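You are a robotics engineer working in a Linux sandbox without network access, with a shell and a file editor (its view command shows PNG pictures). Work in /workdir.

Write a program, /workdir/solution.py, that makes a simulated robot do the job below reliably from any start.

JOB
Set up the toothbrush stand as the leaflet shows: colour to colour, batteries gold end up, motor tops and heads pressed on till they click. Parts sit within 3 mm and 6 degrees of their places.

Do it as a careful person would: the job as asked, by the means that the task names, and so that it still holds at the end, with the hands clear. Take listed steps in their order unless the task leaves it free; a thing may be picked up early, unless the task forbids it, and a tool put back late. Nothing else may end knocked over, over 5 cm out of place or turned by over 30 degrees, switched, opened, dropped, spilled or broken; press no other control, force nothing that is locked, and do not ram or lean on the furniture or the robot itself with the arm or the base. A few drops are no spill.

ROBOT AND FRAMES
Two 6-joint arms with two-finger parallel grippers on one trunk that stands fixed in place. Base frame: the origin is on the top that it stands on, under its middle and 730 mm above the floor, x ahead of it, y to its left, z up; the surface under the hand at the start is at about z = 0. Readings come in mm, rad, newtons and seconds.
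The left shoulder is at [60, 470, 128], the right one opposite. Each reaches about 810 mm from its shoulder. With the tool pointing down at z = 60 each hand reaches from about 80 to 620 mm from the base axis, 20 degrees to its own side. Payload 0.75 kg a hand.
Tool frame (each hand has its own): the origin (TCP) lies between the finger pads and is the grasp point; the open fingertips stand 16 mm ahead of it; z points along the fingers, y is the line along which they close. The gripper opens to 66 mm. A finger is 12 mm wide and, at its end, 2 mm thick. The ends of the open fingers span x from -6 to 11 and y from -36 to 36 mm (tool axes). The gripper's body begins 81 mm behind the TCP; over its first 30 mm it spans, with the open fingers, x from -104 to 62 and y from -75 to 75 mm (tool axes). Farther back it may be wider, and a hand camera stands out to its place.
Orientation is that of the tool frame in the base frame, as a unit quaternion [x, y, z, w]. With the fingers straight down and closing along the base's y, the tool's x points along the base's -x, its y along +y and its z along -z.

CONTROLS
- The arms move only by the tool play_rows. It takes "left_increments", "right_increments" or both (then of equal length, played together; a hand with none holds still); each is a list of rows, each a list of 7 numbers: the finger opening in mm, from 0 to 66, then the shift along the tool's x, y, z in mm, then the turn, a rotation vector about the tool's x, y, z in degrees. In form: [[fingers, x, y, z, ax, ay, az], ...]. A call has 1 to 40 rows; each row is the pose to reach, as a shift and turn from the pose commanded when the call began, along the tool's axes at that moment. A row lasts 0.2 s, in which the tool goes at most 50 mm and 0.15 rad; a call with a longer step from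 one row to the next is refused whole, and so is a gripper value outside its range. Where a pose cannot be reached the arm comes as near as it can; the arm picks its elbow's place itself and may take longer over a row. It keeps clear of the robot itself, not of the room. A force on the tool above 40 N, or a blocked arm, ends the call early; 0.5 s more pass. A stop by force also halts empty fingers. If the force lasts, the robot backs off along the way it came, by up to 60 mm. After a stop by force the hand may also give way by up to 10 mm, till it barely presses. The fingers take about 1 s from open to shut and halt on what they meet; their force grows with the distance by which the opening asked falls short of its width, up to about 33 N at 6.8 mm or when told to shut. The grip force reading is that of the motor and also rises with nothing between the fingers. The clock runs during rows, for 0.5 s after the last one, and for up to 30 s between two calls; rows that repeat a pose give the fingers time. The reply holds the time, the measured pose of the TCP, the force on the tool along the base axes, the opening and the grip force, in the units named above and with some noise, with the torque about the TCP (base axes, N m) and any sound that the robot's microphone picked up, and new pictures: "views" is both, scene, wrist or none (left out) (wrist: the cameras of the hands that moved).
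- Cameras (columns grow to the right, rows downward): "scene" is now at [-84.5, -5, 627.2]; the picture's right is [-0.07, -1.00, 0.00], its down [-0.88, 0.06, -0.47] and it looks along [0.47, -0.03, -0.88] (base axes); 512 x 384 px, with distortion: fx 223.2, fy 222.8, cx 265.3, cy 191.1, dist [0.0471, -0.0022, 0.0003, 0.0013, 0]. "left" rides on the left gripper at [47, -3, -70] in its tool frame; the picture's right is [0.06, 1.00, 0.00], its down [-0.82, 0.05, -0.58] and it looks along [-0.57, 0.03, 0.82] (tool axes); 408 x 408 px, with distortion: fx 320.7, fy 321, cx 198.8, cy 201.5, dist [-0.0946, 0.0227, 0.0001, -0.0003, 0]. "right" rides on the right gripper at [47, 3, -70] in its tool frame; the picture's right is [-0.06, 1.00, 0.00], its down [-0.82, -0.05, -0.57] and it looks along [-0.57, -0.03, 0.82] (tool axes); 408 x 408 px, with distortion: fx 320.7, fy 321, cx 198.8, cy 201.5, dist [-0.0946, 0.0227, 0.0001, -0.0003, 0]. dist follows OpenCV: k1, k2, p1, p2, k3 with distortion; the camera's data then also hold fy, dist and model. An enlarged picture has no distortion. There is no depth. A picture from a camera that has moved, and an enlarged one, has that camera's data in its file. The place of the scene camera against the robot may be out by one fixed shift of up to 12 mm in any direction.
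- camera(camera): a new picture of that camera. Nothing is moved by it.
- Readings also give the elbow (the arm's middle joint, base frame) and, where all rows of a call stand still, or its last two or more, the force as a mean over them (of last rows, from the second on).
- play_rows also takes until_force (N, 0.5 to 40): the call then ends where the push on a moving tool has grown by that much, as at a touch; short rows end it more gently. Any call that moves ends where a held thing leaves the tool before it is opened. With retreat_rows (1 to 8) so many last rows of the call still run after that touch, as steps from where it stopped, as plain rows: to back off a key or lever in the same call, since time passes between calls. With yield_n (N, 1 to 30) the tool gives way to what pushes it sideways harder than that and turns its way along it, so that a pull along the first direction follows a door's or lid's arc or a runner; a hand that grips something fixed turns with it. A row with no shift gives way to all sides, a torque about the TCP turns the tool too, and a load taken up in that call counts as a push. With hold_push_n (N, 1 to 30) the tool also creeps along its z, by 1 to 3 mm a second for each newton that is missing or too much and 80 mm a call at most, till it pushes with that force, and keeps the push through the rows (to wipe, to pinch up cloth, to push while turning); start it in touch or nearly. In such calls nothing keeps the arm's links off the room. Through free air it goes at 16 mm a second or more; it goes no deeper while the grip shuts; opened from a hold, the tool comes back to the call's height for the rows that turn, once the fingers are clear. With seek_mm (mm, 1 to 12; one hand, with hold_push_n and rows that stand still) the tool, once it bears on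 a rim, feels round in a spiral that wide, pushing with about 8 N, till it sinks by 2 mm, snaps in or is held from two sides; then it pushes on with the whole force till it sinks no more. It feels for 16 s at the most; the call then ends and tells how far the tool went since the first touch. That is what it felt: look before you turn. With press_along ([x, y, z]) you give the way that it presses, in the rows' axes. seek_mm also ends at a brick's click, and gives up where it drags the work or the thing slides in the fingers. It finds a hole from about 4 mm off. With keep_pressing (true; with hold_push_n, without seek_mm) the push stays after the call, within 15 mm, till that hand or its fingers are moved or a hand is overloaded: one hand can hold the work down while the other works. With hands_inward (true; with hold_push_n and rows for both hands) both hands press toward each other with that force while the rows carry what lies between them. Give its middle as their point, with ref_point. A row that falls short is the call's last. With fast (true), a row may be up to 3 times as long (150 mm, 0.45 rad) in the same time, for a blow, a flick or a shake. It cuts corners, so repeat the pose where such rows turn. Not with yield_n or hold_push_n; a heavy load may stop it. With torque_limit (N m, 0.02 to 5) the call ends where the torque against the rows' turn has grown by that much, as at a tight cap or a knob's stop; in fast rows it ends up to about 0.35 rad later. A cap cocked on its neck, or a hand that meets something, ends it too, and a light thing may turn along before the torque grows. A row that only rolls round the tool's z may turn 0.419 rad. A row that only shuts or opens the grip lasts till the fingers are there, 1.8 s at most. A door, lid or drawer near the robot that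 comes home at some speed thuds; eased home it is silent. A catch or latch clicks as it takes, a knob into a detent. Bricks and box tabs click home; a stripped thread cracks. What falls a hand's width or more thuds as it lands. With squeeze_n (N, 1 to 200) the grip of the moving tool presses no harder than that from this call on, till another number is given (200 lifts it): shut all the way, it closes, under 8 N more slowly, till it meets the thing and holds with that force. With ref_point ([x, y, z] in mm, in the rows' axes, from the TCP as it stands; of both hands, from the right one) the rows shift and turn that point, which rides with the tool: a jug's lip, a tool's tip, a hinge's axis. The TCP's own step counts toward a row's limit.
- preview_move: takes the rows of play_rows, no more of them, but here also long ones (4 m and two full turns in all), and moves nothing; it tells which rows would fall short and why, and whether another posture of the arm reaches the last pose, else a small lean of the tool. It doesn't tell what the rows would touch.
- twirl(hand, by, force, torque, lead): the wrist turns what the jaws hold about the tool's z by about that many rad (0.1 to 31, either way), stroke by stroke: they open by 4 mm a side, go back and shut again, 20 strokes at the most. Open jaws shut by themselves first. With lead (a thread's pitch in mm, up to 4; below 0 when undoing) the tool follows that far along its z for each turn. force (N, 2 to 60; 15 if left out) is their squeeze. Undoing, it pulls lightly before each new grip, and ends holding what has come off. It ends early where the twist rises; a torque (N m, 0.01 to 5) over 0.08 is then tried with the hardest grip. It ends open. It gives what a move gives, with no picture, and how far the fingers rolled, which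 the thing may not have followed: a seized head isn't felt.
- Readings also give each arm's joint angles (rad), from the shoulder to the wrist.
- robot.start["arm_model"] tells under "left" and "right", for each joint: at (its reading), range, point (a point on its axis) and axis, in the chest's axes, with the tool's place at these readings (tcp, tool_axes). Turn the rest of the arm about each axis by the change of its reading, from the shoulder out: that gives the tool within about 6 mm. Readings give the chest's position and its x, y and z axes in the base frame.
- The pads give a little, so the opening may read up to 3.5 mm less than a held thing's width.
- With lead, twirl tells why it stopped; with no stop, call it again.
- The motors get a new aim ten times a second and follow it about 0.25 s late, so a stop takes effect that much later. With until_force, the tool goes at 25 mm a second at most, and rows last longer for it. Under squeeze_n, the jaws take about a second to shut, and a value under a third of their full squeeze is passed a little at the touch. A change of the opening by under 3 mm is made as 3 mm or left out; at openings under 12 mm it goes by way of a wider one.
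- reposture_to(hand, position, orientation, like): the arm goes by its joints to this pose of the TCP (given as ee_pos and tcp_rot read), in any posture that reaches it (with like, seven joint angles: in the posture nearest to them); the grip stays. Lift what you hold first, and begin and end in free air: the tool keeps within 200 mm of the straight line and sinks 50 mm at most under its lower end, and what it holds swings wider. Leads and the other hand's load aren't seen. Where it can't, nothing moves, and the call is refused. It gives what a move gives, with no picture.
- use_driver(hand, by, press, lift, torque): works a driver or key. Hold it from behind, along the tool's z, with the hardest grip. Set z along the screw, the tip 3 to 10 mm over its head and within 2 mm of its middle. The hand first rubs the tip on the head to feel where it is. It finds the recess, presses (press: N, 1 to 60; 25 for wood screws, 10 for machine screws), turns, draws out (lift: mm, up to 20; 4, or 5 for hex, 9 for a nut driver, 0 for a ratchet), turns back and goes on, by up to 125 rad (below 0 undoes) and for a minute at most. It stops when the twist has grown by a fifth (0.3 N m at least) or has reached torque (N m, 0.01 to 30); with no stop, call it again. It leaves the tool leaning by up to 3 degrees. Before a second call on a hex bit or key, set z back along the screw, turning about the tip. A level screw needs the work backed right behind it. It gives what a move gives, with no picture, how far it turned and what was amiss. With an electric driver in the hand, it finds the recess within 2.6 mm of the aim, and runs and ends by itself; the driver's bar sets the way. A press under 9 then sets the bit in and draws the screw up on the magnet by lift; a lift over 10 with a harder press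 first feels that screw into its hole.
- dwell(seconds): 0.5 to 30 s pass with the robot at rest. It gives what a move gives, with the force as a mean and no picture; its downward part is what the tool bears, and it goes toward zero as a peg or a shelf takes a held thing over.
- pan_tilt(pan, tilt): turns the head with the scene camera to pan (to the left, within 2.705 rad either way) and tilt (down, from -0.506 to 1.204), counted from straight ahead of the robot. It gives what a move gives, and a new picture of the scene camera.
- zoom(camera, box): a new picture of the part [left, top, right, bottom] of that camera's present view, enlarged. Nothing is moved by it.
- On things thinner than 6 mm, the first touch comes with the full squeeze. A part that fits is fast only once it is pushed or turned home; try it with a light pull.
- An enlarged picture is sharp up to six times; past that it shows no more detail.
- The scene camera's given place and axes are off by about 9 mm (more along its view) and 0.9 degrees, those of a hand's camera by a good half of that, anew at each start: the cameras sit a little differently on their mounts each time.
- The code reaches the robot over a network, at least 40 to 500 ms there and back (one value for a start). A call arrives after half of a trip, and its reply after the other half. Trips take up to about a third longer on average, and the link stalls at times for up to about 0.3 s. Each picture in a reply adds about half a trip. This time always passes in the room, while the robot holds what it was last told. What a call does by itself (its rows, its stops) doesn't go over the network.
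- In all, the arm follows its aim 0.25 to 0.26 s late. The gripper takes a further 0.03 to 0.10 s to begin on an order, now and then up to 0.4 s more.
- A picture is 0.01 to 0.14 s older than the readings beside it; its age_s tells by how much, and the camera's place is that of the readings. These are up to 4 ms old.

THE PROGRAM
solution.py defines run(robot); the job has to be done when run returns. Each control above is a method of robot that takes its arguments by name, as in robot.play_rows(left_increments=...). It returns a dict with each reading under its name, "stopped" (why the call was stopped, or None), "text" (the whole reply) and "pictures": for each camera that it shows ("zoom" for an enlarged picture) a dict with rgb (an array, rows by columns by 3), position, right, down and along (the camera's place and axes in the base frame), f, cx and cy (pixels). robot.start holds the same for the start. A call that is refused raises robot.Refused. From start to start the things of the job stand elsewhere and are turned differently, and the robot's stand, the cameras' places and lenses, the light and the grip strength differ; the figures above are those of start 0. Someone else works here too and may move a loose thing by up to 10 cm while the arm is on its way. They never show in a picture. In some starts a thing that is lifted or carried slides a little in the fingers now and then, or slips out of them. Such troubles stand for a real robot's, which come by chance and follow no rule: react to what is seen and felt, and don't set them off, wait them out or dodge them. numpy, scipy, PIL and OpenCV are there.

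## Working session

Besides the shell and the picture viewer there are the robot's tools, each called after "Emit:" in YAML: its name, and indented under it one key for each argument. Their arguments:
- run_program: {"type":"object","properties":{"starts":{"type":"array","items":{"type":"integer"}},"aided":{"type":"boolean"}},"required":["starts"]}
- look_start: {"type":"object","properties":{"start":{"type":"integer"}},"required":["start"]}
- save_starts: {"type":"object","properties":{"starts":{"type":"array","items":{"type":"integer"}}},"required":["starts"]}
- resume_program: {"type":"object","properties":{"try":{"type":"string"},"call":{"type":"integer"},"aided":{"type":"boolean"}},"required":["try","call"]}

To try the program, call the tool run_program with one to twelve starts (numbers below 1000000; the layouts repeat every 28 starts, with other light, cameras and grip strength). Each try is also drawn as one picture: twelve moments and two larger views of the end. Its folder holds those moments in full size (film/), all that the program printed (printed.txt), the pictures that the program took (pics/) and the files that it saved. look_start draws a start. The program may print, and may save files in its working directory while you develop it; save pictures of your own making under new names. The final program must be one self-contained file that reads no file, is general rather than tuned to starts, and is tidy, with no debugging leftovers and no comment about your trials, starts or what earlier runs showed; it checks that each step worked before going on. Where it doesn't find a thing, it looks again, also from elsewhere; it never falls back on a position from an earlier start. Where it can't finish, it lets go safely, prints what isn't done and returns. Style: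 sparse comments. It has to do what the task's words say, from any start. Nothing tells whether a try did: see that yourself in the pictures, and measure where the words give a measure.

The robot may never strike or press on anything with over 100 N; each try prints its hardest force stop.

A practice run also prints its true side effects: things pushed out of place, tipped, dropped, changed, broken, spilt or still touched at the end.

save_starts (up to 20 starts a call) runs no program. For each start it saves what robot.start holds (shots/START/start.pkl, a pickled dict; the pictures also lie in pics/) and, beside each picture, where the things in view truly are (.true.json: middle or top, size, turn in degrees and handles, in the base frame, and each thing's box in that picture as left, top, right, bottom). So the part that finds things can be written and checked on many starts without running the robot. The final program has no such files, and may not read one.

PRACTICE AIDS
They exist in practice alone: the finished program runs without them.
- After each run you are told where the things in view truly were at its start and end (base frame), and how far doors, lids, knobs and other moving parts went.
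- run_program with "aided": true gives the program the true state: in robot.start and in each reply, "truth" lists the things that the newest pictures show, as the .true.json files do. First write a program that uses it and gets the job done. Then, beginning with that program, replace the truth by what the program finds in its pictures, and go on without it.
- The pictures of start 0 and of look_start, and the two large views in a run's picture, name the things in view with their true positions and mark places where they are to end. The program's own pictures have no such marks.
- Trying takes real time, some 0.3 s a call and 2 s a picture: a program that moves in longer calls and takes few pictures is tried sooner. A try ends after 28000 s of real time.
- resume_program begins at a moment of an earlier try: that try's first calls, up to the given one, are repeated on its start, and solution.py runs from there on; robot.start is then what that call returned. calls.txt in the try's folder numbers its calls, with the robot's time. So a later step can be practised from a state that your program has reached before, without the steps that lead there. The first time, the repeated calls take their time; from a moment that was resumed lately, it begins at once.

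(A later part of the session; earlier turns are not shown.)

```bash
cd /workdir && cat src/06_scene.py
```

```text
# The things on the table: finding them in a picture and following them.

def block_distance(block, points):
    kind, middle, size = block
    x, y, z = np.moveaxis(points - middle, -1, 0)
    if kind == "post":
        r0, r1, height = size
        gaps = [np.hypot(x, y) - r0 - (r1 - r0) * np.clip(z / height + 0.5, 0, 1),
                np.abs(z) - height / 2]
    elif kind == "box":
        gaps = [np.abs(x) - size[0], np.abs(y) - size[1], np.abs(z) - size[2]]
    else:
        run, half, height = size
        gaps = [((np.abs(x) - run) * height + z * run) / np.hypot(height, run), np.abs(y) - half,
                z - height]
    gaps = np.array(gaps)
    return np.sqrt((np.maximum(gaps, 0) ** 2).sum(0)) + np.minimum(gaps.max(0), 0)


class Thing(Frame):
    """`key` is the colour by which it is sought, `spot` a place on it with that colour.

    The state is "lost", "loose", "held" or "set"; `girth` rows are (z, radius) along its axis.
    """

    def __init__(self, belief, kind, shape, key, spot, girth=(), colour=None):
        super().__init__(belief)
        self.kind, self.shape, self.key, self.spot = kind, shape, key, np.array(spot, float)
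        self.girth = np.array(girth, float).reshape(-1, 2)
        self.colour = colour
        self.name = f"{colour} {kind}" if colour else kind
        self.state = "lost"

    @property
    def faced(self):
        """Whether its front is known; a handle has a round model until its button was seen."""
        return self.kind != "handle" or not self.shape.is_round

    def distance(self, points):
        local = apply(inverse(self.pose()), points)
        return np.min([block_distance(block, local) for block in self.shape.blocks], 0)

    def beads(self):
        """Spheres along the axis that fill the thing: middles and radii."""
        z, radius = self.girth.T
        at = np.linspace(z[0] + radius[0], z[-1] - radius[-1], 8)
        return at[:, None] * EZ, np.interp(at, z, radius)

    def rests(self, rng, count):
        """Random rotations in which it may rest."""
        if not len(self.girth):
            return about(EZ, rng.uniform(-18, 18, count) * DEG)
        lean = rng.choice([0, 90, 55, 180], count, p=[0.3, 0.35, 0.3, 0.05]).astype(float)
        lean[lean == 55] = rng.uniform(15, 120, (lean == 55).sum())
        heading, roll = rng.uniform(0, 2 * np.pi, (2, count))
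        return about(EZ, heading) @ about(EY, lean * DEG) @ about(EZ, roll)


class Scene:
    def __init__(self, belief, head, arms):
        self.belief, self.head, self.arms = belief, head, arms
        self.top = None
        self.stand = Thing(belief, "stand", stand_shape(), YELLOW, (SOCKET_X, ROW["yellow"], 36))
        self.boards = [Thing(belief, "board", board_shape(*size), BOARD, (0, 0, BOARD_Z))
                       for size in ((13, 20), (2.5, 22))]
        self.leaflet = Thing(belief, "leaflet", leaflet_shape(), WHITE, (12, 0, 36))
        self.fixtures = [self.stand, self.leaflet] + self.boards
        self.parts = [
            Thing(belief, "beaker", beaker_shape(), ORANGE, EZ * 40, [(0, 24), (75, 28)]),
            Thing(belief, "tube", tube_shape(), TEAL, EZ * 60, [(0, 14), (45, 13), (110, 2)])]
        for kind, shape, z, girth in (("handle", handle_shape, 51, [(0, 13), (78, 13)]),
                                      ("top", top_shape, 15, [(0, 13), (33, 13), (47, 5), (59, 2)]),
                                      ("head", head_shape, 8, [(0, 6.5), (45, 4), (66, 6.5)])):
            self.parts += [Thing(belief, kind, shape(colour), colour, EZ * z, girth, name)
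                           for name, colour in COLOURS.items()]
        cell = battery_shape()
        self.parts += [Thing(belief, "battery", cell, GOLD, EZ * 42, [(0, 7), (50, 7)])
                       for _ in COLOURS]

    def known(self, but=()):
        return [t for t in self.fixtures + self.parts if t.state != "lost" and t not in but]

    def find_table(self, view):
        """The outline of the table top, as far as the view shows it."""
        wood = AGREEMENT[:, [WOOD, BOARD]].max(1)[view.cell[::4, ::4]] > 0.2
        wood = cv2.morphologyEx(np.uint8(wood), cv2.MORPH_OPEN, np.ones((7, 7), np.uint8))
        _, blob, boxes, _ = cv2.connectedComponentsWithStats(wood)
        large = boxes[:, 4] > 0.1 * wood.sum()
        camera = view.camera.pose()
        rays = view.rays(np.argwhere(large[blob] & (blob > 0))[::7, ::-1] * 4) @ camera[:3, :3].T
        rays = rays[rays[:, 2] < -0.2]
        self.top = ConvexHull((camera[:3, 3] - rays * camera[2, 3] / rays[:, 2:])[:, :2]).equations

    def on_table(self, points, margin=0):
        return (points[..., :2] @ self.top[:, :2].T + self.top[:, 2]).max(-1) < -margin

    def ground(self, points, margin=0):
        """The height of the flat top under each point."""
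        z = np.zeros(points.shape[:-1])
        for thing in self.boards + [self.stand]:
            if thing.state != "lost":
                _, _, size = thing.shape.blocks[0]
                local = apply(inverse(thing.pose()), points)
                z[(np.abs(local[..., :2]) < size[:2] + margin).all(-1)] = 2 * size[2]
        return z

    def solids(self, view, but):
        """All else that may stand in the view, with its pose in the camera."""
        to_camera = inverse(view.camera.pose())
        solids = [(t.shape, to_camera @ t.pose()) for t in self.known([but])]
        return solids + [(fingers_shape(round(arm.opening, 1)), to_camera @ arm.pose())
                         for arm in self.arms if view.camera in (arm.camera, self.head)]

    def take_in(self, view, node, shape, fit):
        T, (H, y), _ = fit
        far = np.linalg.norm(point(T, shape.middle))
        ray = pose(frame(inverse(T)[:3, 3] - shape.middle, EX), shape.middle)
        slack = adjoint(ray) * spread(0.1 + far * np.array([4e-4, 4e-4, 0.2 / shape.radius]),
                                      0.1 + 10 / shape.radius)
        self.belief.fuse(view.camera, node, T, H, y, np.eye(len(y)) + H @ slack @ slack.T @ H.T)

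    def see_fingers(self, view, arm):
        """Fits the empty fingers, which tells how the camera sits on the hand. True if seen."""
        T, shape = inverse(arm.camera.local), fingers_shape(round(arm.opening, 1))
        prior = self.belief.doubt(arm.camera, arm)
        start, _ = align(view, shape, T, prior)
        fit = fit_edges(view, shape, T, prior, start, [], 8)
        if not fit or fit[2] < 0.75:
            return False
        H, y = fit[1]
        slack = H * spread([0.3, 0.1, 0.3], 0.2)
        self.belief.fuse(arm.camera, arm, fit[0], H, y, np.eye(6) + slack @ slack.T)
        return True

    def measure(self, view, thing, T, prior, others):
        """A fit of the thing near T that the picture bears out, or None."""
        shape, start = thing.shape, T
        mask, _ = visible_skin(view, shape, T, others)
        J = view.slopes(T, shape.skin[0][mask][::10]).reshape(-1, 6)
        blur = np.sqrt(2 * np.mean((J @ prior * J).sum(1))) if len(J) else 0
        if blur > 3:
            start, _ = align(view, shape, T, prior, mask)
        fit = fit_edges(view, shape, T, prior, start, others, int(np.clip(2 * blur, 3, 6)))
        if fit and fit[2] > 0.5 and skin_agreement(view, shape, fit[0], others)[0] > 0.1:
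            return fit
        return None

    def track(self, view, thing):
        """True if seen, False if it should be seen and is not there, None if the view can't tell."""
        T = inverse(view.camera.pose()) @ thing.pose()
        shape, others = thing.shape, self.solids(view, thing)
        mask, area = visible_skin(view, shape, T, others)
        share = area[mask].sum() / max(area[area > 0].sum(), 1)
        if area[mask].sum() < 150 or share < 0.15:
            return None
        prior = self.belief.doubt(view.camera, thing)
        fit = self.measure(view, thing, T, prior, others)
        if thing in self.parts and (fit is None or surprise(fit, T, prior) > 25):
            slip, about_middle = spread(4, 6), pose(p=shape.middle)
            slip[5] *= not shape.is_round
            A = adjoint(about_middle) * slip
            fit = self.measure(view, thing, T, prior + A @ A.T, others) if share > 0.35 else None
            if fit and fit[2] < 0.65:
                fit = None
            if fit and surprise(fit, T, prior) > 15:
                thing.loosen(slip, about_middle)
        if fit:
            self.take_in(view, thing, shape, fit)
            self.read_button(view, thing, others)
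            return True
        mask &= shape.skin[2] == thing.key
        agree = AGREEMENT[view.cells_at(view.project(apply(T, shape.skin[0][mask])))]
        bare = agree[:, [WOOD, BOARD, WHITE]].max(1) > 0.3
        return False if share > 0.4 and mask.sum() > 10 and bare.mean() > 0.6 else None

    def observe(self, view, things=None):
        """Follows the things in the view, the surest first. Returns the outcome for each."""
        eye = view.camera.pose()[:3, 3]

        def rank(thing):
            far = np.linalg.norm(point(thing.pose(), thing.shape.middle) - eye)
            return thing is not self.stand, thing.kind == "battery", far / thing.shape.radius

        things = [t for t in self.known([self.leaflet] + self.boards) if things is None or t in things]
        return {thing: self.track(view, thing) for thing in sorted(things, key=rank)}

    def read_button(self, view, handle, others):
        """Turns a handle's frame so that its front is the white button, if that is in sight."""
        if handle.faced:
            return
        T = inverse(view.camera.pose()) @ handle.pose()
        angles = np.arange(120) * 3 * DEG
        out = np.c_[np.cos(angles), np.sin(angles), np.zeros(120)]
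        seen = apply(T, out * 13.5 + EZ * 55)
        facing = -(out @ T[:3, :3].T * unit(seen)).sum(1)
        pixels = view.project(seen)
        clear = (facing > 0.2) & view.shows(pixels)
        clear &= first_hits(unit(seen), others)[1] > np.linalg.norm(seen, axis=1)
        agree = AGREEMENT[view.cells_at(pixels)]
        white = (agree[:, WHITE] - agree[:, handle.key]) * clear
        score = sum(np.roll(white, k) * (1 if abs(k) <= 6 else -0.7) for k in range(-10, 11)) / 13
        best = score.argmax()
        if score[best] > 0.9 and np.roll(clear, 8 - best)[:17].all():
            handle.local = handle.local @ flat(0, 0, angles[best] - np.pi)
            handle.loosen(spread(0, [0, 0, 8]))
            handle.shape = handle_shape(handle.key, True)
            self.track(view, handle)

    def unexplained(self, view):
        """The view's cells, changed so that what known things account for counts for no other."""
        camera, (width, height) = view.camera.pose(), view.size
        rays = view.rays(np.mgrid[:width:4, :height:4].T + 1.5) @ camera[:3, :3].T
        top = self.on_table(camera[:3, 3] - rays * camera[2, 3] / np.minimum(rays[..., 2:], -0.01), 8)
        cell = np.where(top.repeat(4, 0).repeat(4, 1)[:height, :width], view.cell, BLANK)
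        for thing in self.known():
            T = inverse(view.camera.pose()) @ thing.pose()
            for low, high, colours in zip(thing.shape.low, thing.shape.high, thing.shape.colour):
                seen = apply(T, np.vstack([low, high]))
                if seen[:, 2].min() < 10 or thing in self.boards:
                    continue
                hull = cv2.convexHull(np.int32(view.project(seen).clip(-9999, 9999).round()))
                corner = hull.min(0)[0].clip(0, view.size)
                box_size = hull.max(0)[0].clip(0, view.size) - corner
                if box_size.min() == 0:
                    continue
                mask = cv2.fillConvexPoly(np.zeros(box_size[::-1], np.uint8), hull - np.int32(corner), 1)
                at = tuple((np.argwhere(mask) + corner[::-1]).T)
                own = view.cell[at]
                hidden = (AGREEMENT[own, colours[0]] > -0.5) & (cell[at] != BLANK)
                flat_white = thing in self.fixtures and colours[0] in (WHITE, OTHER)
                cell[at] = np.where(hidden, own + BLANK + 1 if flat_white else BLANK, cell[at])
        return cell

    def guesses(self, view, thing, cell):
        """Likely poses in the base frame, bred from pixels of the thing's key colour."""
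        rng, camera = np.random.default_rng(0), view.camera.pose()
        eye, is_part = camera[:3, 3], thing in self.parts
        step = max(2, int(view.f / max(eye[2] * 1.2, 60) * (0.4 * thing.girth[0, 1] if is_part else 12)))
        keyed = cv2.blur(AGREEMENT[:, thing.key][cell], (step, step))[::step, ::step]
        rays = view.rays(np.argwhere(keyed > 0.25)[:, ::-1] * step) @ camera[:3, :3].T
        rays = rays[rays[:, 2] < -0.15]

        def settle(rays, R):
            height = -(R[:, 2] @ (thing.shape.corners[::4] - thing.spot).T).min(1)
            z = height
            for _ in range(1 + is_part):
                poses = pose(R, eye + rays * ((z - eye[2]) / rays[:, 2])[:, None] - R @ thing.spot)
                z = height + self.ground(point(poses, thing.shape.middle))
            return poses

        if self.leaflet.state != "lost":
            rays = rays[self.leaflet.distance(eye + rays * (thing.spot[2] + 15 - eye[2]) / rays[:, 2:]) > 0]
        if not len(rays):
            return []
        count = int(np.clip(60 * len(rays), 2000, 16000))
        rays, R = rays[rng.integers(len(rays), size=count)], thing.rests(rng, count)
        for width in (0.6, 0.35, 0.2, 0):
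            poses = settle(rays, R)
            scores = skin_scores(view, thing.shape, inverse(camera) @ poses, slice(None, None, 6), cell)
            scores[~self.is_possible(thing, poses, 8)] = -np.inf
            order, families, places = np.argsort(-scores * np.where(R[:, 2, 2] > 0.999, 1.25, 1)), [], []
            while len(order) and len(families) < (10 if width else 7) and scores[order[0]] > 0:
                apart = np.linalg.norm(point(poses[order] - poses[order[0]], thing.spot), axis=1)
                alike = (apart < thing.shape.radius * 0.6) & (R[order, :, 2] @ R[order[0], :, 2] > 0.93) \
                    & ((R[order, 2, 2] > 0.999) == (R[order[0], 2, 2] > 0.999))
                families.append(np.resize(order[alike][:3], 120))
                places.append(point(poses[order[0]], thing.spot))
                crowded = (np.linalg.norm(places - places[-1], axis=1) < thing.shape.radius).sum() > 3
                order = order[~(alike | crowded & (apart < thing.shape.radius))]
            if not families or not width:
                return [poses[family[0]] for family in families]
            parents = np.concatenate(families)
            noise = rng.normal(size=(len(parents), 6)) * width
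            noise[np.arange(len(parents)) % 120 < 3] = 0
            rays = unit(rays[parents] + noise[:, :3] * 2 * step / view.f)
            R = about(EZ, noise[:, 3] * (0.3 if is_part else 0.1)) @ R[parents] \
                @ about(EZ, noise[:, 4] * is_part)

    def is_possible(self, thing, poses, slack):
        """Whether the poses are on the table and keep out of the other things."""
        spots = point(poses, thing.spot)
        possible = self.on_table(spots, 0 if thing in self.parts else 60)
        if thing in self.boards and self.stand.state != "lost":
            side = 1 if thing is self.boards[0] else -1
            possible &= (spots[:, 1] - self.stand.pose()[1, 3]) * side > BOARD_HALF
        if len(thing.girth):
            beads, radii = thing.beads()
            beads, radii = apply(poses, beads[::3]), radii[::3]
            for other in self.fixtures[:2] if len(poses) > 1 else self.known([thing] + self.boards):
                if other.state != "lost":
                    possible &= (other.distance(beads) > radii - slack).all(1)
        return possible

    def rest_at(self, thing, T, free):
        """Starts the thing afresh, resting about at T; `free` widens what the table leaves open."""
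        middle, upright = point(T, thing.shape.middle), tilt_of(T) < 0.1
        roll, span = 0 if thing.shape.is_round else 20, 20 if upright else thing.shape.radius
        at_edge = self.ground(middle[None], span)[0] != self.ground(middle[None], -span)[0]
        if thing is self.leaflet:
            sigma = spread([15, 15, 2], [0.5, 1.5, 6])
        elif thing in self.fixtures:
            sigma = spread([15, 15, 0.3], [0.1, 0.1, 6])
        elif upright:
            sigma = spread([7, 7, 0.5 + 4 * at_edge], [0.7, 0.7, roll])
        else:
            level = abs(T[2, 2]) < 0.03 and not at_edge
            sigma = spread([7, 7, 2 if level else 5], [1 + roll, 5 if level else 12, 12])
        thing.put(None, T)
        thing.loosen(sigma * [free, free, 1, 1, 1, np.sqrt(free)],
                     inverse(T) @ pose(frame(EZ, EX if upright else T[:3, 2]), middle))

    def search(self, view, thing):
        """Looks for a lost thing in the view. True if found."""
        if thing.kind == "handle":
            thing.shape = handle_shape(thing.key)
        cell, others = self.unexplained(view), self.solids(view, thing)
        camera, shape = view.camera.pose(), thing.shape

        def judge(guess):
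            self.rest_at(thing, guess, 1)
            prior, T = self.belief.doubt(view.camera, thing), inverse(camera) @ guess
            start, _ = align(view, shape, T, prior, slice(None, None, 2), cell, 100)
            fit = fit_edges(view, shape, T, prior, start, others, 5 if thing in self.parts else 16)
            if fit is None:
                return 0, guess, fit
            agreement, area = skin_agreement(view, shape, fit[0], others)
            score = skin_scores(view, shape, fit[0][None], cell=cell)[0]
            if DEBUG: print('   ',thing.name,point(camera@fit[0],shape.middle).round(),'tilt %d/%d found %.2f agree %.2f score %d area %d'%(tilt_of(guess)/DEG,tilt_of(camera@fit[0])/DEG,fit[2],agreement,score,area))
            good = fit[2] > 0.5 and agreement > 0.9 - fit[2] and score > max(100, 0.3 * area) \
                and self.is_possible(thing, (camera @ fit[0])[None], 7)[0]
            return good * score * fit[2] ** 2 * (1.2 if tilt_of(guess) < 0.1 else 1), guess, fit

        def best_of(guesses):
            return max(map(judge, guesses), key=lambda verdict: verdict[0], default=(0, None, None))

        merit, guess, fit = best_of(self.guesses(view, thing, cell))
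        if merit and thing.kind == "head":
            merit, guess, fit = best_of(guess @ flat(0, 0, AROUND[::4, None]))
        if merit:
            self.rest_at(thing, guess, 20)
            thing.state = "loose"
            self.take_in(view, thing, shape, fit)
            self.read_button(view, thing, others)
        return merit > 0


def surprise(fit, expected, prior):
    """The squared distance of a fit from the expected pose, in standard deviations."""
    T, (H, y), _ = fit
    miss = y - H @ difference(T, expected)
    return miss @ np.linalg.solve(H @ (prior + np.diag(spread(0.3, 0.5) ** 2)) @ H.T + np.eye(6), miss)
```

```bash
cd /workdir && cat src/07_hand.py src/08_plan.py
```

```text
# Moving a hand and taking pictures.

FULL_OPENING = 66.0


class Stopped(Trouble):
    """The robot ended a move early."""


def weight_levers(q):
    """The torque of the arm's own weight on each joint, in units of about 1 N m."""
    frames = links(q)
    elbow, wrist, tool = frames[2][:3, 3], frames[3][:3, 3], frames[6][:3, 3]
    masses = [(1, 0.8, elbow / 2), (3, 0.9, (elbow + wrist) / 2), (6, 1.0, 0.6 * wrist + 0.4 * tool)]
    motion = twists(q)
    return sum(-0.00981 * mass * (motion[2] + np.cross(motion[3:].T, at)[:, 2]) * (np.arange(6) < n + 1)
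               for n, mass, at in masses)


class Lag:
    """Learns how far each joint rests from its command: sag, a bias and a band of friction."""

    def __init__(self):
        self.terms = np.array([[0, 0, 0.2], [0.12, 0, 0.55], [0.14, 0, 0.45],
                               [0.5, 0, 0.15], [0.3, 0, 0.15], [0, 0, 0.3]]) * DEG
        self.P = np.array([np.diag(np.array([sag, 0.2, 0.12]) * DEG) ** 2
                           for sag in (0, 0.04, 0.04, 0.3, 0.3, 0)])

    @staticmethod
    def features(q, way):
        return np.c_[weight_levers(q), np.ones(6), -way]

    def at(self, q, way):
        return (self.terms * self.features(q, way)).sum(1)

    def learn(self, q, way, lag):
        self.P[:, 1, 1] += (0.04 * DEG) ** 2
        x = self.features(q, way)
        Px = (self.P @ x[..., None])[..., 0]
        gain = Px / ((Px * x).sum(1) + (0.1 * DEG) ** 2)[:, None] * (np.abs(way) > 0.9)[:, None]
        self.terms += gain * np.clip(lag - self.at(q, way), -0.6 * DEG, 0.6 * DEG)[:, None]
        self.P -= gain[:, :, None] * Px[:, None]


class Hand(Arm):
    def __init__(self, belief, robot, side):
        super().__init__(belief, robot.start, side)
        self.robot, self.pair = robot, [self]
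        self.lag = Lag()
        self.aim = None
        self.grip = FULL_OPENING

    def call(self, name, **arguments):
        reply = getattr(self.robot, name)(**arguments)
        for hand in self.pair:
            hand.read(reply)
        return reply

    def resync(self):
        """Makes the commanded pose known by commanding the present one outright."""
        aim = self.mount @ links(self.q - self.lag.at(self.q, np.zeros(6)))[-1]
        self.call("reposture_to", hand=self.side, position=aim[:3, 3].tolist(),
                  orientation=Rotation.from_matrix(aim[:3, :3]).as_quat().tolist())
        self.aim = aim

    def play(self, aims, grips, **options):
        """Plays poses for the motors, each with an opening."""
        for first in range(0, len(aims), 40):
            steps = inverse(self.aim) @ aims[first:first + 40]
            rows = np.c_[np.clip(grips[first:first + 40], 0, FULL_OPENING), steps[:, :3, 3],
                         turn_of(steps[:, :3, :3]) / DEG]
            reply = self.call("play_rows", **{self.side + "_increments": rows.tolist()}, **options)
            self.aim, self.grip = aims[first:first + 40][-1], rows[-1, 0]
            if reply["stopped"]:
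                self.aim = None
                raise Stopped(reply["stopped"])
        return reply

    def drive(self, path, speed=1.0, grip=None, push=np.zeros(6), free=True):
        """Goes through joint readings, with the commands set off by the expected lag."""
        if self.aim is None:
            self.resync()
        path = np.vstack([self.q, path])
        steps = (lambda T: inverse(T[:-1]) @ T[1:])(links(path)[-1])
        lengths = np.max([np.linalg.norm(steps[:, :3, 3], axis=1) / 36,
                          np.linalg.norm(turn_of(steps[:, :3, :3]), axis=1) / 0.11,
                          np.abs(np.diff(path, axis=0)).max(1) / 0.16], 0) / speed + 1e-6
        total = lengths.sum()
        pace = np.ones(int(total + 1 + 1.4 * (total > 1)))
        pace[[0, -1]] = 0.3
        way, aims, before = np.zeros(6), [], self.q
        for k, s in enumerate(np.cumsum(pace) / pace.sum() * total):
            q = np.array([np.interp(s, np.r_[0, np.cumsum(lengths)], column) for column in path.T])
            way = np.clip(way + (q - before) / (0.04 * DEG), -1, 1)
            aims.append(q - self.lag.at(q, way) + push * (k + 1) / len(pace))
            before = q
        grip = self.grip if grip is None else grip
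        aims.append(aims[-1])
        reply = self.play(self.mount @ links(np.array(aims))[-1], np.full(len(aims), grip))
        if free:
            self.lag.learn(self.q, way, wrap(self.q - aims[-1]))
        return reply

    def line(self, T, start=None):
        """Joint readings along the straight way to a true pose."""
        start = self.pose() if start is None else start
        step = difference(start, T)
        count = 1 + int(max(np.linalg.norm(step[:3]) / 12, np.linalg.norm(step[3:]) / 0.08))
        return self.solve(nudged(start, np.linspace(0, 1, count + 1)[1:, None] * step))

    def error(self, T, at=np.zeros(3)):
        """How far the tool's point `at` and its axes are from where T would have them."""
        return (np.linalg.norm(point(T, at) - point(self.pose(), at)),
                np.linalg.norm(difference(self.pose(), T)[3:]))

    def settle(self, T, within=0.7, at=np.zeros(3), speed=0.5):
        for _ in range(6):
            far, turned = self.error(T, at)
            if far < within and turned < within * DEG:
                return True
            self.drive(self.line(T), speed)
        return self.error(T, at)[0] < 2 * within

    def set_grip(self, opening, **options):
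        if self.aim is None:
            self.resync()
        aim = self.mount @ links(self.q - self.lag.at(self.q, np.zeros(6)))[-1]
        return self.play(np.array([aim] * 3), np.full(3, opening), **options)

    def view(self, at=None, zoom=1.0):
        """A picture from the hand's camera, enlarged about a point of the base frame."""
        f, centre = self.lens
        size = np.array(self.robot.start["pictures"][self.side]["rgb"].shape[1::-1])
        half = size / zoom / 2
        if at is not None:
            seen = point(inverse(self.camera.pose()), at)
            centre = centre + f * seen[:2] / max(seen[2], 1)
        centre = np.clip(centre, half, size - half)
        box_ = np.r_[centre - half, centre + half].tolist()
        picture = self.robot.zoom(camera=self.side, box=box_)["pictures"]["zoom"]
        self.set_reading(seen_from(picture) @ inverse(self.eye))
        return View(self.camera, picture["rgb"], picture["f"], (picture["cx"], picture["cy"]))


class Head(Frame):
    """The scene camera, turned once to where it has the whole table in view."""

    def __init__(self, belief, robot):
        self.robot = robot
        self.wide = robot.pan_tilt(pan=0.15, tilt=1.0)["pictures"]["scene"]
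        super().__init__(belief, None, seen_from(self.wide), spread(8, 0.8))

    def view(self, points, f=1100):
        """An enlarged view that takes in the points, stitched from as many pictures as needed."""
        seen = apply(inverse(self.pose()), points)
        seen = (seen[:, :2] / seen[:, 2:]).clip([-1, -0.55], [1, 0.55]) * f
        wide = self.wide
        tile = np.array(wide["rgb"].shape[1::-1])
        count = np.ceil(np.ptp(seen, axis=0) / (tile - 24)).astype(int).clip(1)
        size = count * (tile - 24)
        centre = size / 2 - (seen.min(0) + seen.max(0)) / 2
        whole = np.zeros((size[1], size[0], 3), np.float32)
        for place in itertools.product(*map(range, count)):
            ray = ((np.array(place) + 0.5) * (tile - 24) - centre) / f
            k1, k2 = wide["dist"][:2]
            at = wide["f"] * ray * (1 + k1 * (ray @ ray) + k2 * (ray @ ray) ** 2) + (wide["cx"], wide["cy"])
            half = tile * wide["f"] / f / 2
            at = np.clip(at, half, tile - half)
            picture = self.robot.zoom(camera="scene", box=np.r_[at - half, at + half].tolist())["pictures"]["zoom"]
            scale = f / picture["f"]
            to_whole = np.c_[np.eye(2) * scale, centre - scale * np.array([picture["cx"], picture["cy"]])]
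            layer = cv2.warpAffine(np.float32(picture["rgb"]) + 1, to_whole, tuple(size),
                                   flags=cv2.INTER_LINEAR, borderValue=(np.nan,) * 3)
            new = ~np.isnan(layer[..., 0])
            shared = new & (whole[..., 0] > 0)
            gain = whole[shared].mean(0) / layer[shared].mean(0) if shared.sum() > 200 else 1
            whole[new] = layer[new] * gain
        return View(self, np.uint8(whole.clip(0, 255)), f, centre)
# Planning: grasps, places to set a part down on the way, and routes that keep clear.

TURNS = flat(0, 0, np.arange(24)[:, None] * 15 * DEG)
BODY = np.array(  # spheres (x, y, z, radius) round the rail, the cameras and the wrist
    [(x, y, -90, 17) for x in (-20, -2, 16) for y in range(-60, 61, 20)]
    + [(51, y, -83, 17) for y in (-6, 6)] + [(34, 0, -92, 14)]
    + [(x, y, z, 20) for x, z in ((-88, -108), (-88, -122), (-64, -112), (-40, -110)) for y in (-9, 9)]
    + [(0, 0, z, 42) for z in (-125, -160, -200)], float)
GRASPS = {  # heights on the axis with their costs, bites (how far the fingers pass the axis), squeeze
    "beaker": ({62: 0, 48: 0.2, 30: 1}, (9, 6), 14),
    "tube": ({95: 0, 70: 0.3, 40: 0.5}, (8, 5.5), 14),
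    "handle": ({70: 0, 58: 0.2, 42: 0.4, 15: 1}, (9, 6), 30),
    "battery": ({45: 0, 36: 1, 22: 1}, (6.5, 4.6), 25),
    "top": ({21: 0, 14: 0.2}, (9, 6), 33),
    "head": ({13: 0, 9: 0.5}, (6.5, 4.6), 33)}
TILTS = np.array([0] + [s * a for a in (15, 30, 40, 50, 60, 75, 90, 115, 135) for s in (-1, 1)]) * DEG
GAP = 5.0
RELAY_COST = 5.0


@functools.lru_cache(64)
def hand_spheres(opening):
    """Points on the fingers and spheres round the rest of the hand, in the tool frame."""
    z = np.array([16, 11, 5, -2, -10, -18, -27, -36, -46, -58, -70])
    x0, x1, inner, outer = (np.interp(-z, [-16, 36, 50, 75], column) for column in
                            ([-1.4, -20.2, -26, -26], [8.5, 23, 30, 32], [0, 5.1, 6.3, 6.3], [1.8, 23.3, 29, 32]))
    finger = [np.c_[x0 + (x1 - x0) * a, side * (opening / 2 + y), z, 0 * z]
              for a in (0, 0.5, 1) for y in (inner, outer) for side in (1, -1)]
    return np.vstack(finger + [BODY])


def grasp_width(part, grasps):
    """How wide the part is between the fingers, for tool poses in its frame."""
    height = point(grasps, (3.5, 0, 12))[..., 2]
    if part.kind != "tube":
        return 2 * np.interp(height, *part.girth.T)
    thin, wide = (np.interp(height, TUBE[:, 0], TUBE[:, k]) for k in (1, 2))
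    return 2 * np.hypot(thin * grasps[..., 0, 1], (wide + 1.5) * grasps[..., 1, 1])


def grasp_table(part):
    """Tool poses in the part's frame, by variant and azimuth, with their costs."""
    heights, bites, _ = GRASPS[part.kind]
    tools, costs = [], []
    for (height, cost), tilt, bite in itertools.product(heights.items(), TILTS, bites):
        depth = min((bite - 5 * abs(np.cos(tilt))) / max(abs(np.sin(tilt)), 0.01), bites[0])
        if bite == bites[0] or abs(tilt) > 35 * DEG:
            R = turn(EY * tilt) @ DOWN
            tools.append(pose(R, EZ * height - R @ [3.5, 0, 16 - max(depth, 0)]))
            costs.append(cost + 0.7 * (bite != bites[0]))
    up = part.pose()[2, :3]
    level = np.arctan2(up[1], up[0]) if part.kind != "tube" and abs(up[2]) < 0.9 else 0
    tools = TURNS @ flat(0, 0, level) @ np.array(tools)[:, None]
    costs = np.array(costs)[:, None] + np.zeros(len(TURNS))
    across = np.abs(tools[..., 0, 1])
    tips = point(tools, (3.5, 0, 12))[..., 2]
    if part.kind == "handle" and part.faced:
        costs[(across > 0.7) & (np.abs(tips - 54) < 11)] = np.inf
    if part.kind == "tube":
        costs[np.minimum(across, np.abs(tools[..., 1, 1])) > 0.1 + 0.3 * (tips < 45)] = np.inf
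    for width in np.unique(grasp_width(part, tools).round()):
        at = grasp_width(part, tools).round() == width
        spheres = hand_spheres(width)
        spheres = spheres[spheres[:, 2] < -5]
        points = apply(tools[at], spheres[:, :3])
        room = np.min([block_distance(block, points) for block in part.shape.blocks], 0) - spheres[:, 3]
        costs[at] += np.where(room.min(1) < -0.5, np.inf, 0)
    return tools, costs


def opening_for(width):
    return np.minimum(np.ceil((width + 2 * GAP) / 2) * 2, FULL_OPENING)


class Planner:
    def __init__(self, scene):
        self.scene = scene
        self.own = [post(0, z, r, at=arm.mount[:2, 3]) for arm in scene.arms
                    for z, r in ((30, 108), (190, 80))] + [post(0, 700, 45, at=(-20, 0))]

    def room(self, points, radii, but=(), most=20.0):
        """The least distance of each row of spheres from the table and all that stands on it."""
        radii = np.broadcast_to(radii, points.shape[:-1])
        room = np.minimum(points[..., 2] - radii + 1.5, most)
        near = points[..., 2] - radii < 220 + most
        for thing in self.scene.known(but):
            corners = apply(thing.pose(), thing.shape.corners[::4])
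            low, high = corners.min(0) - most - 5, corners.max(0) + most + 5
            at = near.copy() if thing is not self.scene.leaflet else np.ones_like(near)
            for k in range(3):
                at &= (points[..., k] + radii > low[k]) & (points[..., k] - radii < high[k])
            if at.any():
                gap = thing.distance(points[at]) - radii[at] + 1.5 * (thing in self.scene.boards)
                room[at] = np.minimum(room[at], gap - 4 * (thing is self.scene.leaflet))
        at = points[..., 0] - radii < 170 + most
        for block in self.own:
            room[at] = np.minimum(room[at], block_distance(block, points[at]) - radii[at])
        return room.min(-1)

    def hand_room(self, tools, opening, but=()):
        spheres = hand_spheres(opening)
        return self.room(apply(tools, spheres[:, :3]), spheres[:, 3], but)

    @staticmethod
    def posture_cost(hand, tools, lift=45):
        cost = 0
        for T in (tools, moved(tools, EZ * lift)):
            q = hand.solve(T)
            far = np.linalg.norm(point(T, -EZ * HAND) - hand.mount[:3, 3], axis=-1)
            margin = np.minimum(q - LOW, HIGH - q).min(-1)
            bad = (far > 592) | (margin < 8 * DEG) | (q[..., 4] < 20 * DEG) | (np.abs(q[..., 0]) > 2.0)
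            cost = cost + np.where(bad, np.inf, np.maximum(far - 550, 0) / 50
                                   + np.maximum(25 * DEG - margin, 0) * 2 + 0.15 * q[..., 3] ** 2
                                   + 0.02 * q[..., 5] ** 2 + np.maximum(0.7 - q[..., 4], 0) * 2)
        return cost

    def tool_costs(self, tools, openings, but, base=0):
        """For each hand, the cost of having the tool at these poses."""
        costs = np.full((2,) + tools.shape[:-2], np.inf)
        at = np.isfinite(base + np.zeros(tools.shape[:-2])) & (tools[..., 2, 2] < 0.05)
        at &= point(tools, (-30, 0, -95))[..., 2] > 40
        costs[:, at] = [self.posture_cost(hand, tools[at]) for hand in self.scene.arms]
        openings = np.broadcast_to(openings, at.shape)
        for opening in np.unique(openings[at]):
            at = np.isfinite(costs).any(0) & (openings == opening)
            if at.any():
                room = self.hand_room(tools[at], opening, but)
                costs[:, at] += np.where(room > 1.5, 12 / np.maximum(room, 1) ** 1.5, np.inf)
        return costs

    def spots(self, part, goal):
        """Free places on flat ground: near the part, near its goal and between the arms."""
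        scene = self.scene
        grid = np.mgrid[130:471:15, -440:561:15, :1].reshape(3, -1).T.astype(float)
        grid = grid[scene.on_table(grid, 60)]
        span = part.girth[:, 1].max() + 12
        grid[:, 2] = scene.ground(grid)
        grid = grid[(scene.ground(grid, span) == scene.ground(grid, -span)) & (grid[:, 2] < PLATE_Z)]
        over = grid[:, None] + EZ * [[14], [60]]
        room = np.min([t.distance(over[:, 0] + EZ * 0).clip(0, 120) if t not in scene.boards else
                       np.min([block_distance(b, apply(inverse(t.pose()), over[:, 0]))
                               for b in t.shape.blocks[1:]], 0) + 25
                       for t in scene.known([part])] + [block_distance(b, over[:, 1]) for b in self.own], 0)
        here, there = part.pose()[:3, 3], (part.pose() if goal is None else goal)[:3, 3]
        spots = []
        for anchor in (here, (here + there) / 2, there, (200, 0, 0), (220, 120, 0), (220, -120, 0)):
            merit = np.where(room > span + 12, room.clip(0, 90), -np.inf) \
                - 0.25 * np.linalg.norm(grid - anchor, axis=1)
            if np.isfinite(merit.max()):
                spots.append(grid[merit.argmax()])
                room[np.linalg.norm(grid - spots[-1], axis=1) < 50] = 0
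        return spots

    def plan(self, part, goal, ignore=(), shunned=()):
        """The cheapest way to bring the part to the goal, or with no goal just out of the way.

        Returns the cost, the hand, the grasp, and the poses to go on to, each with the cost
        that is left from there.
        """
        but = [part, *ignore]
        grasps, base = grasp_table(part)
        openings = opening_for(grasp_width(part, grasps))
        tilt = np.arctan2(grasps[:, 0, 2, 0], -grasps[:, 0, 2, 2])[:, None]
        take = self.tool_costs(part.pose() @ grasps, openings, but, base) + base
        for k, hand in enumerate(self.scene.arms):
            tools = part.pose() @ grasps
            take[k] += 0.05 * np.linalg.norm(tools[..., :3, :3] - hand.pose()[:3, :3], axis=(2, 3))
            for failed in shunned:
                take[k] += 3 * (np.linalg.norm(tools[..., :3, :3] - failed[:3, :3], axis=(2, 3)) < 0.5)
        if not np.isfinite(take).any():
            return np.inf, None, None, None
        rolled = (np.arange(24)[:, None] + np.arange(24)) % 24
        poses, tables, left = [], [], []

        def add(T, extra, cost_left):
            costs = self.tool_costs(T @ grasps, openings, but, np.where(np.isfinite(base).any(1), 0, np.inf)[:, None])
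            poses.append(T @ TURNS)
            tables.append(np.moveaxis((costs + extra)[..., rolled], 2, 0))
            left.append(np.full(24, float(cost_left)))

        def best():
            for _ in range(3):
                held = np.min([(t + v[:, None, None, None]).min(0) for t, v in zip(tables, left)], 0)
                for t, v in list(zip(tables, left))[goal is not None:]:
                    np.minimum(v, (t + base + held).min((1, 2, 3)) + RELAY_COST, out=v)
            k, v, a = np.unravel_index((take + held).argmin(), take.shape)
            return (take + held).min(), self.scene.arms[k], grasps[v, a], (np.vstack(poses), np.concatenate(left))

        if goal is not None:
            add(goal, insertion_cost(part, tilt), 0)
            step = 1 if part.shape.is_round else 12 if part.kind == "tube" else 24
            left[0][np.arange(24) % step > 0] = np.inf
            if best()[0] < RELAY_COST + 1.5:
                return best()
        spots = self.spots(part, goal)
        for spot in spots:
            add(pose(p=spot), 0.3 * tilt ** 2, 0 if goal is None else np.inf)
        if not poses or best()[0] > 3 * RELAY_COST and part.kind not in ("tube", "head"):
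            for spot, heading in itertools.product(spots[:3], TURNS[::3]):
                lying = heading @ pose(turn(EY * (np.pi / 2 - 0.053 * (part.kind == "beaker"))))
                add(moved(lying, spot + EZ * part.girth[:, 1].max() - lying[:3, :3] @ part.shape.middle),
                    1.0, 2 * RELAY_COST if goal is None else np.inf)
        return best() if poses else (np.inf, None, None, None)

    def carried(self, hand, opening):
        """The spheres of the hand and of what it holds."""
        spheres = hand_spheres(round(opening))
        if hand.held:
            beads, radii = hand.held.beads()
            spheres = np.vstack([spheres, np.c_[apply(hand.held.local, beads), radii * 1.2 + 1]])
        return spheres

    def route(self, hand, T, opening):
        """Joint readings for a way to the tool pose T that keeps clear of everything."""
        spheres, start = self.carried(hand, opening), hand.pose()

        def raised(T, lift):
            T = moved(T, EZ * lift)
            x, y, z = point(T, -EZ * HAND) - hand.mount[:3, 3]
            excess = np.hypot(x, y) - np.sqrt(max(594 ** 2 - z * z, 1))
            return moved(T, -unit(np.array([x, y, 0])) * max(excess, 0)) if lift else T

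        def between(a, b):
            return np.linspace(a, b, 2 + int(np.abs(b - a).max() / 0.03))[1:]

        ways = []
        for lifts in sorted(itertools.product((0, 30, 70, 120, 180), repeat=2), key=sum):
            a, b = raised(start, lifts[0]), raised(T, lifts[1])
            path = np.vstack([hand.line(a), between(hand.solve(a), hand.solve(b)), hand.line(T, b)])
            if (path < LOW + 2 * DEG).any() or (path > HIGH - 2 * DEG).any() \
                    or np.abs(np.diff(path, axis=0)).max() > 0.5:
                continue
            frames = [hand.parent.pose() @ F for F in links(path + hand.offset())]
            points = apply(frames[-1], spheres[:, :3])
            room = self.room(points, spheres[:, 3], [hand.held])
            room = np.minimum(room, self.room(apply(frames[2], EX * [[150], [200], [250]]), 38, [hand.held]))
            gone = np.r_[0, np.cumsum(np.linalg.norm(np.diff(points, axis=0), axis=2).max(1))]
            need = np.minimum(room[0] + 0.15 * (gone - 30).clip(0), room[-1] + 0.15 * (gone[-1] - gone - 30).clip(0))
            ways.append(((room - need.clip(None, 16)).min(), room.min(), path))
            if ways[-1][0] > -1:
                return path
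        _, least, path = max(ways, key=lambda way: way[0], default=(0, -1, None))
        if least < 1:
            raise Trouble("no free way for the " + hand.side + " hand")
        return path

    def viewpoint(self, at, side=None, hands=None, shunned=()):
        """A hand and a tool pose from which its camera sees a point, if given from that side."""
        best = np.inf, None, None
        around, tilt, far = (v.ravel() for v in np.meshgrid(
            np.arange(24) * 15 * DEG, np.array([10, -5, -20]) * DEG, [165, 210]))
        R = about(EZ, around) @ about(EY, tilt) @ DOWN
        sight = R @ unit(np.array([-0.33, 0, 0.94]))
        tools = pose(R, at - sight * far[:, None] - R @ [47, 0, -70])
        room = self.hand_room(tools, FULL_OPENING)
        cost = np.where(room > 15, far / 200, np.inf)
        steps = at - sight[:, None] * np.arange(35, 140, 8)[:, None]
        cost += 3 * (self.room(steps, 0, self.scene.boards) < 8)
        if side is not None:
            cost += 6 * (1 + unit(sight * [1, 1, 0]) @ side) + 3 * (1 + sight @ side)
        for T in shunned:
            cost += 5 * np.maximum(unit(sight * [1, 1, 0]) @ unit(T[:3, :3] @ [-0.33, 0, 0.94] * [1, 1, 0]), 0)
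        for hand in hands or self.scene.arms:
            costs = cost + self.posture_cost(hand, tools, 0)
            if costs.min() < best[0]:
                best = costs.min(), hand, tools[costs.argmin()]
        return best[1:]


def insertion_cost(part, tilt):
    """A tool that is near the part's axis pushes straight, and its camera sees the seat."""
    pressed = part.kind in ("top", "head")
    return (tilt / (30 * DEG)) ** 2 * (2.5 if pressed else 0.8) + 3 * np.maximum(tilt, 0)
```

```bash
cd /workdir && for f in exp/debug.py exp/e6.py exp/lib.py exp/draw.py exp/plot.py exp/t_find.py exp/t_plan.py mont.py; do echo "### $f"; cat $f; echo; done; ls runs runs/010* start0/pics shots
```

```text
### exp/debug.py
import pickle, time, traceback, os
DEBUG=0
np.set_printoptions(precision=2,suppress=True,linewidth=170)
def canvas(view,k=1):
    im=np.clip(view.rgb**2-8+.5,0,255).astype(np.uint8)
    return cv2.resize(im,None,fx=k,fy=k,interpolation=cv2.INTER_CUBIC) if k!=1 else im
_N=[0]
def snap(scene,view,tag='',res={}):
    im=canvas(view)
    for th in scene.known():
        T=inverse(view.camera.pose())@th.pose()
        if not view.shows(view.project(apply(T,th.shape.skin[0][::10]))).any(): continue
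        pts=model_edges(view,th.shape,T,scene.solids(view,th))[0]
        u=(view.project(apply(T,pts))+.5).astype(int); im[u[:,1],u[:,0]]={True:(255,0,255),False:(255,0,0),None:(0,255,255)}[res.get(th)]
    _N[0]+=1; cv2.putText(im,'%d %s'%(_N[0],tag),(3,14),0,.5,(255,255,0)); cv2.imwrite('v%03d.jpg'%_N[0],im[...,::-1],[1,92]); return _N[0]
class Recorder:
    """Logs every call so that a run can be replayed offline."""
    def __init__(s,robot): s._r=robot; s.start=robot.start; s.Refused=robot.Refused; s._f=open('log.pkl','wb'); pickle.dump(robot.start,s._f)
    def __getattr__(s,name):
        def call(**k):
            try: r=getattr(s._r,name)(**k)
            except s.Refused as e:
                pickle.dump((name,k,str(e)),s._f); raise
            pickle.dump((name,k,r),s._f); s._f.flush(); return r
        return call
def setup(robot):
    robot=Recorder(robot); B=Belief(); hands=[Hand(B,robot,s) for s in('left','right')]
    for h in hands: h.pair=hands
    for h in hands: h.drive(h.line(pose(DOWN,(250,h.sign*470,270))))
    head=Head(B,robot); sc=Scene(B,head,hands)
    v=head.view(np.array([[120,-480,0],[120,620,0],[580,-480,60],[580,640,60.]])); sc.find_table(v)
    print('missing',[t.name for t in sc.fixtures+sc.parts if not sc.search(v,t)]); snap(sc,v,'survey')
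    return robot,sc,hands
def look(sc,h,tag='',at=None,zoom=1,things=None):
    v=h.view(at,zoom); t=time.time(); p0=h.camera.pose(); res=sc.observe(v,things)
    print('look',snap(sc,v,tag,res),tag,'%.1fs'%(time.time()-t),'cam moved',difference(p0,h.camera.pose())*[1,1,1,57,57,57],'seen',sum(r is True for r in res.values()),'gone',[k.name for k,r in res.items() if r is False])
    return v,res

### exp/e6.py
def run(robot):
    robot,sc,hands=setup(robot); rng=np.random.default_rng(1); D=[]
    for h in hands:
        old=h.lag.learn
        def learn(q,way,lag,old=old,h=h): D.append(np.r_[h.sign,q,way,lag,h.lag.at(q,way)]); old(q,way,lag)
        h.lag.learn=learn
        for k in range(7):
            c=point(sc.stand.pose(),(0,h.sign*[100,60,0,200,280,250,60][k],0)); az=np.arctan2(*(c-h.mount[:3,3])[1::-1])
            R=turn(EZ*az)@turn(EY*-[0,20,30,0,10,0,15][k]*DEG)@turn(EZ*[0,40,-40,90,-60,0,0][k]*DEG)@DOWN
            T=pose(R,c+[0,0,[230,170,160,160,160,200,150][k]])
            h.drive(np.linspace(h.q,h.solve(T),12)[1:]); print('arrive',np.array(h.error(T))*[1,57])
            if k<2: print('fingers',sc.see_fingers(h.view(),h),h.camera.local[:3,3]-h.eye[:3,3])
            look(sc,h,h.side)
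            e=[]
            for i in range(5):
                T2=nudged(T,rng.normal(size=6)*spread([2,2,2],0.5)*[1,1,3,0.5,2][i]); h.drive(h.line(T2),.5); e.append(h.error(T2)[0])
                h.drive(h.line(T2),.5); e.append(h.error(T2)[0])
            print(np.array(e))
            if k==0: h.set_grip(30)
        print(h.errors/DEG,h.lag.terms.T/DEG)
        h.drive(np.linspace(h.q,h.solve(pose(DOWN,(250,h.sign*470,270))),12)[1:])
    np.save('D.npy',D)
    for t in sc.known(): print(t.name,point(t.pose(),t.shape.middle).round(1),'%.1f'%(tilt_of(t.pose())/DEG),end=' | ')

### exp/lib.py
import glob,time,pickle,json,sys
for _f in sorted(glob.glob('/workdir/src/[0-9]*.py')): exec(compile(open(_f).read(),_f,'exec'))
exec(open('/workdir/exp/plot.py').read())
exec(open('/workdir/exp/draw.py').read())
np.set_printoptions(precision=2,suppress=True,linewidth=170)

### exp/draw.py
def canvas(view,k=1):
    im=np.clip(view.rgb**2-8+.5,0,255).astype(np.uint8)
    return cv2.resize(im,None,fx=k,fy=k,interpolation=cv2.INTER_CUBIC) if k!=1 else im
def draw(im,view,shape,T,others=[],col=(255,0,255),k=1):
    pts=model_edges(view,shape,T,others)[0]
    for u in (view.project(apply(T,pts))+.5)*k-.5:
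        x,y=int(u[0]+.5),int(u[1]+.5); im[y:y+1+(k>1),x:x+1+(k>1)]=col
PAL=np.array([(120,80,50),(200,170,110),(255,255,255),(0,0,0),(255,0,0),(255,255,0),(0,200,0),(0,0,255),(0,200,200),(255,128,0),(255,0,255),(128,128,128)],np.uint8)
def classes(view):
    best=np.where(AGREEMENT.max(1)>0.2,(AGREEMENT+np.arange(12)*0).argmax(1),11); return PAL[best[view.cell]]
def undistorted(camera,p):
    K=np.array([[p['f'],0,p['cx']],[0,p.get('fy',p['f']),p['cy']],[0,0,1]]);K2=K.copy();K2[1,1]=p['f']
    m=cv2.initUndistortRectifyMap(K,np.array(p.get('dist',np.zeros(5)),float),None,K2,p['rgb'].shape[1::-1],cv2.CV_32FC1)
    return View(camera,cv2.remap(p['rgb'],*m,cv2.INTER_CUBIC,borderMode=cv2.BORDER_REPLICATE),p['f'],(p['cx'],p['cy']))

### exp/plot.py
import cv2,numpy as np
COL=[(200,0,0),(0,150,0),(0,0,220),(200,0,200),(0,160,200),(150,150,0),(0,0,0)]
def plot(series,title='',w=400,h=260):
    im=np.full((h,w,3),255,np.uint8)
    xs=np.concatenate([s[0] for s in series]);ys=np.concatenate([s[1] for s in series])
    x0,x1,y0,y1=xs.min(),xs.max()+1e-9,ys.min(),ys.max()+1e-9
    f=lambda x,y:np.c_[45+(np.array(x)-x0)/(x1-x0)*(w-55),h-20-(np.array(y)-y0)/(y1-y0)*(h-40)].astype(np.int32)
    for v in np.linspace(y0,y1,5):
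        p=f([x0,x1],[v,v]);cv2.line(im,tuple(p[0]),tuple(p[1]),(225,225,225));cv2.putText(im,'%.2f'%v,(0,p[0][1]+4),0,.38,(0,0,0))
    for v in np.linspace(x0,x1,5):
        p=f([v,v],[y0,y1]);cv2.line(im,tuple(p[0]),tuple(p[1]),(225,225,225));cv2.putText(im,'%.1f'%v,(p[0][0]-14,h-5),0,.38,(0,0,0))
    for i,s in enumerate(series):
        p=f(s[0],s[1])
        if len(s)<3: cv2.polylines(im,[p],False,COL[i%7],1,cv2.LINE_AA)
        for q in p: cv2.circle(im,tuple(q),2,COL[i%7],-1)
    cv2.putText(im,title,(50,14),0,.45,(0,0,0));return im
def grid(ims,cols,out='/tmp/a.png',rgb=False):
    h=max(i.shape[0] for i in ims);w=max(i.shape[1] for i in ims)
    ims=[cv2.copyMakeBorder(i,0,h-i.shape[0],0,w-i.shape[1],0) for i in ims]
    ims=ims+[ims[0]*0]*(-len(ims)%cols)
    M=np.vstack([np.hstack(ims[i:i+cols]) for i in range(0,len(ims),cols)])
    cv2.imwrite(out,M[...,::-1] if rgb else M)

### exp/t_find.py
exec(open('/workdir/exp/lib.py').read())
DEBUG=0
def mosaic(run):
    L=pickle.load(open(run+'/log.pkl','rb'))
    ims=[r['pictures']['zoom'] for n,k,r in L if n=='zoom']
    M=np.zeros((752,2000,3),np.uint8)
    for p in ims:
        s=1100/p['f']
        cv2.warpAffine(p['rgb'],np.array([[s,0,1000-s*p['cx']],[0,s,376-s*p['cy']]]),(2000,752),M,cv2.INTER_LINEAR,cv2.BORDER_TRANSPARENT)
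    B=Belief(); sc=Scene(B,Frame(B,None,seen_from(ims[0]),spread(8,.8)),[Arm(B,L[0][2],h) for h in('left','right')])
    for a in sc.arms: a.read([r for n,k,r in L if n=='pan_tilt'][0])
    return sc,View(sc.head,M,1100,(1000,376))
if __name__=='__main__':
  ims=[]
  for s in sys.argv[1:]:
    sc,v=mosaic('runs/009_start'+s); t=time.time(); H0=sc.head.local
    miss=[]; sc.find_table(v)
    for th in sc.fixtures+sc.parts:
        if not sc.search(v,th):
            DEBUG=th.name not in miss; miss.append(th.name); sc.search(v,th); DEBUG=0
    print(s,'time %.1f'%(time.time()-t),'missing',miss)
    tr=json.load(open(glob.glob('shots/%s/pics/*scene*.true.json'%s)[0]))['things']
    out=[];E=[]
    for t in tr:
        c=np.array(t.get('centre',t.get('top')));th=min(sc.known(),key=lambda h:np.linalg.norm(point(h.pose(),h.shape.middle)-c))
        e=point(th.pose(),th.shape.middle)-c
        E.append(e); e=e-np.median(E,0)*[1,1,0] if len(E)>1 else e
        out.append('%s %.0f,%.0f,%.0f t%.0f'%(th.name.replace(' ','')[:7],*e,tilt_of(th.pose())/DEG-t.get('tilt',0))+(' y%.0f'%(wrap(yaw_of(th.pose())-(t['yaw']+90)*DEG)/DEG) if th.kind in('handle','head','stand','tube') and th.faced and not t.get('tilt') else ''))
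    print(' | '.join(out)); print('head',difference(H0,sc.head.local)*[1,1,1,57,57,57])
    im=canvas(v)
    for th in sc.known(): draw(im,v,th.shape,inverse(v.camera.pose())@th.pose(),sc.solids(v,th))
    ims.append(im[0:700,100:1700])
  grid(ims,1,rgb=True)

### exp/t_plan.py
exec(open('/workdir/exp/t_find.py').read().split("if __name__")[0])
for s in sys.argv[1:]:
    sc,v=mosaic('runs/009_start'+s); sc.find_table(v)
    for th in sc.fixtures+sc.parts: sc.search(v,th)
    pl=Planner(sc);S=sc.stand.pose();print(s,S[:2,3],'leaflet',sc.leaflet.pose()[:3,3],tilt_of(sc.leaflet.pose())/DEG)
    cols=list(ROW);t0=time.time()
    for kind in('beaker','tube','handle','battery','top','head'):
        for k,p in enumerate([p for p in sc.parts if p.kind==kind]):
            z={'battery':56,'top':92,'head':137}.get(kind,14)
            G=S@pose(p=(*(BEAKER_AT if kind=='beaker' else TUBE_AT if kind=='tube' else (SOCKET_X,ROW[cols[k]])),z))
            if kind=='handle': p.shape=handle_shape(p.key,True)
            c,h,g,nx=pl.plan(p,G)
            print('%s %.1f'%(p.name,c),end=' ')
            if np.isfinite(c): print(h.side[0],'t%d h%d'%(np.arctan2(g[2,0],-g[2,2])/DEG,point(g,(3.5,0,10))[2]),'n%d'%(len(nx[1])/24),end=' | ')
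            p.local=G
    print('\n%.1fs'%(time.time()-t0))

### mont.py
import sys
from PIL import Image
def mont(files,out,cols=2,scale=1.0):
    ims=[Image.open(f).convert('RGB') for f in files]
    ims=[i.resize((int(i.width*scale),int(i.height*scale)),Image.LANCZOS) for i in ims]
    w=max(i.width for i in ims);h=max(i.height for i in ims)
    rows=(len(ims)+cols-1)//cols
    M=Image.new('RGB',(w*cols,h*rows))
    for k,i in enumerate(ims): M.paste(i,((k%cols)*w,(k//cols)*h))
    M.save(out)
if __name__=='__main__':
    mont(sys.argv[4:],sys.argv[1],int(sys.argv[2]),float(sys.argv[3]))

runs:
002_start1
003_start0
005_start0
006_start0
007_start0
008_start0
009_start0
009_start1
009_start2
009_start3
009_start4
009_start5
009_start6
009_start7
009_start8
009_start9
010_start0

runs/010_start0:
D.npy
calls.txt
film
film.png
log.pkl
pics
printed.txt
solution.py
v001.jpg
v002.jpg
v003.jpg
v004.jpg
v005.jpg
v006.jpg
v007.jpg
v008.jpg
v009.jpg
v010.jpg
v011.jpg
v012.jpg
v013.jpg
v014.jpg
v015.jpg

shots:
0
1
10
11
12
13
14
15
16
17
18
19
2
28
29
3
30
31
4
5
6
7
8
9

start0/pics:
000_left.json
000_left.png
000_right.json
000_right.png
000_scene.json
000_scene.png
```

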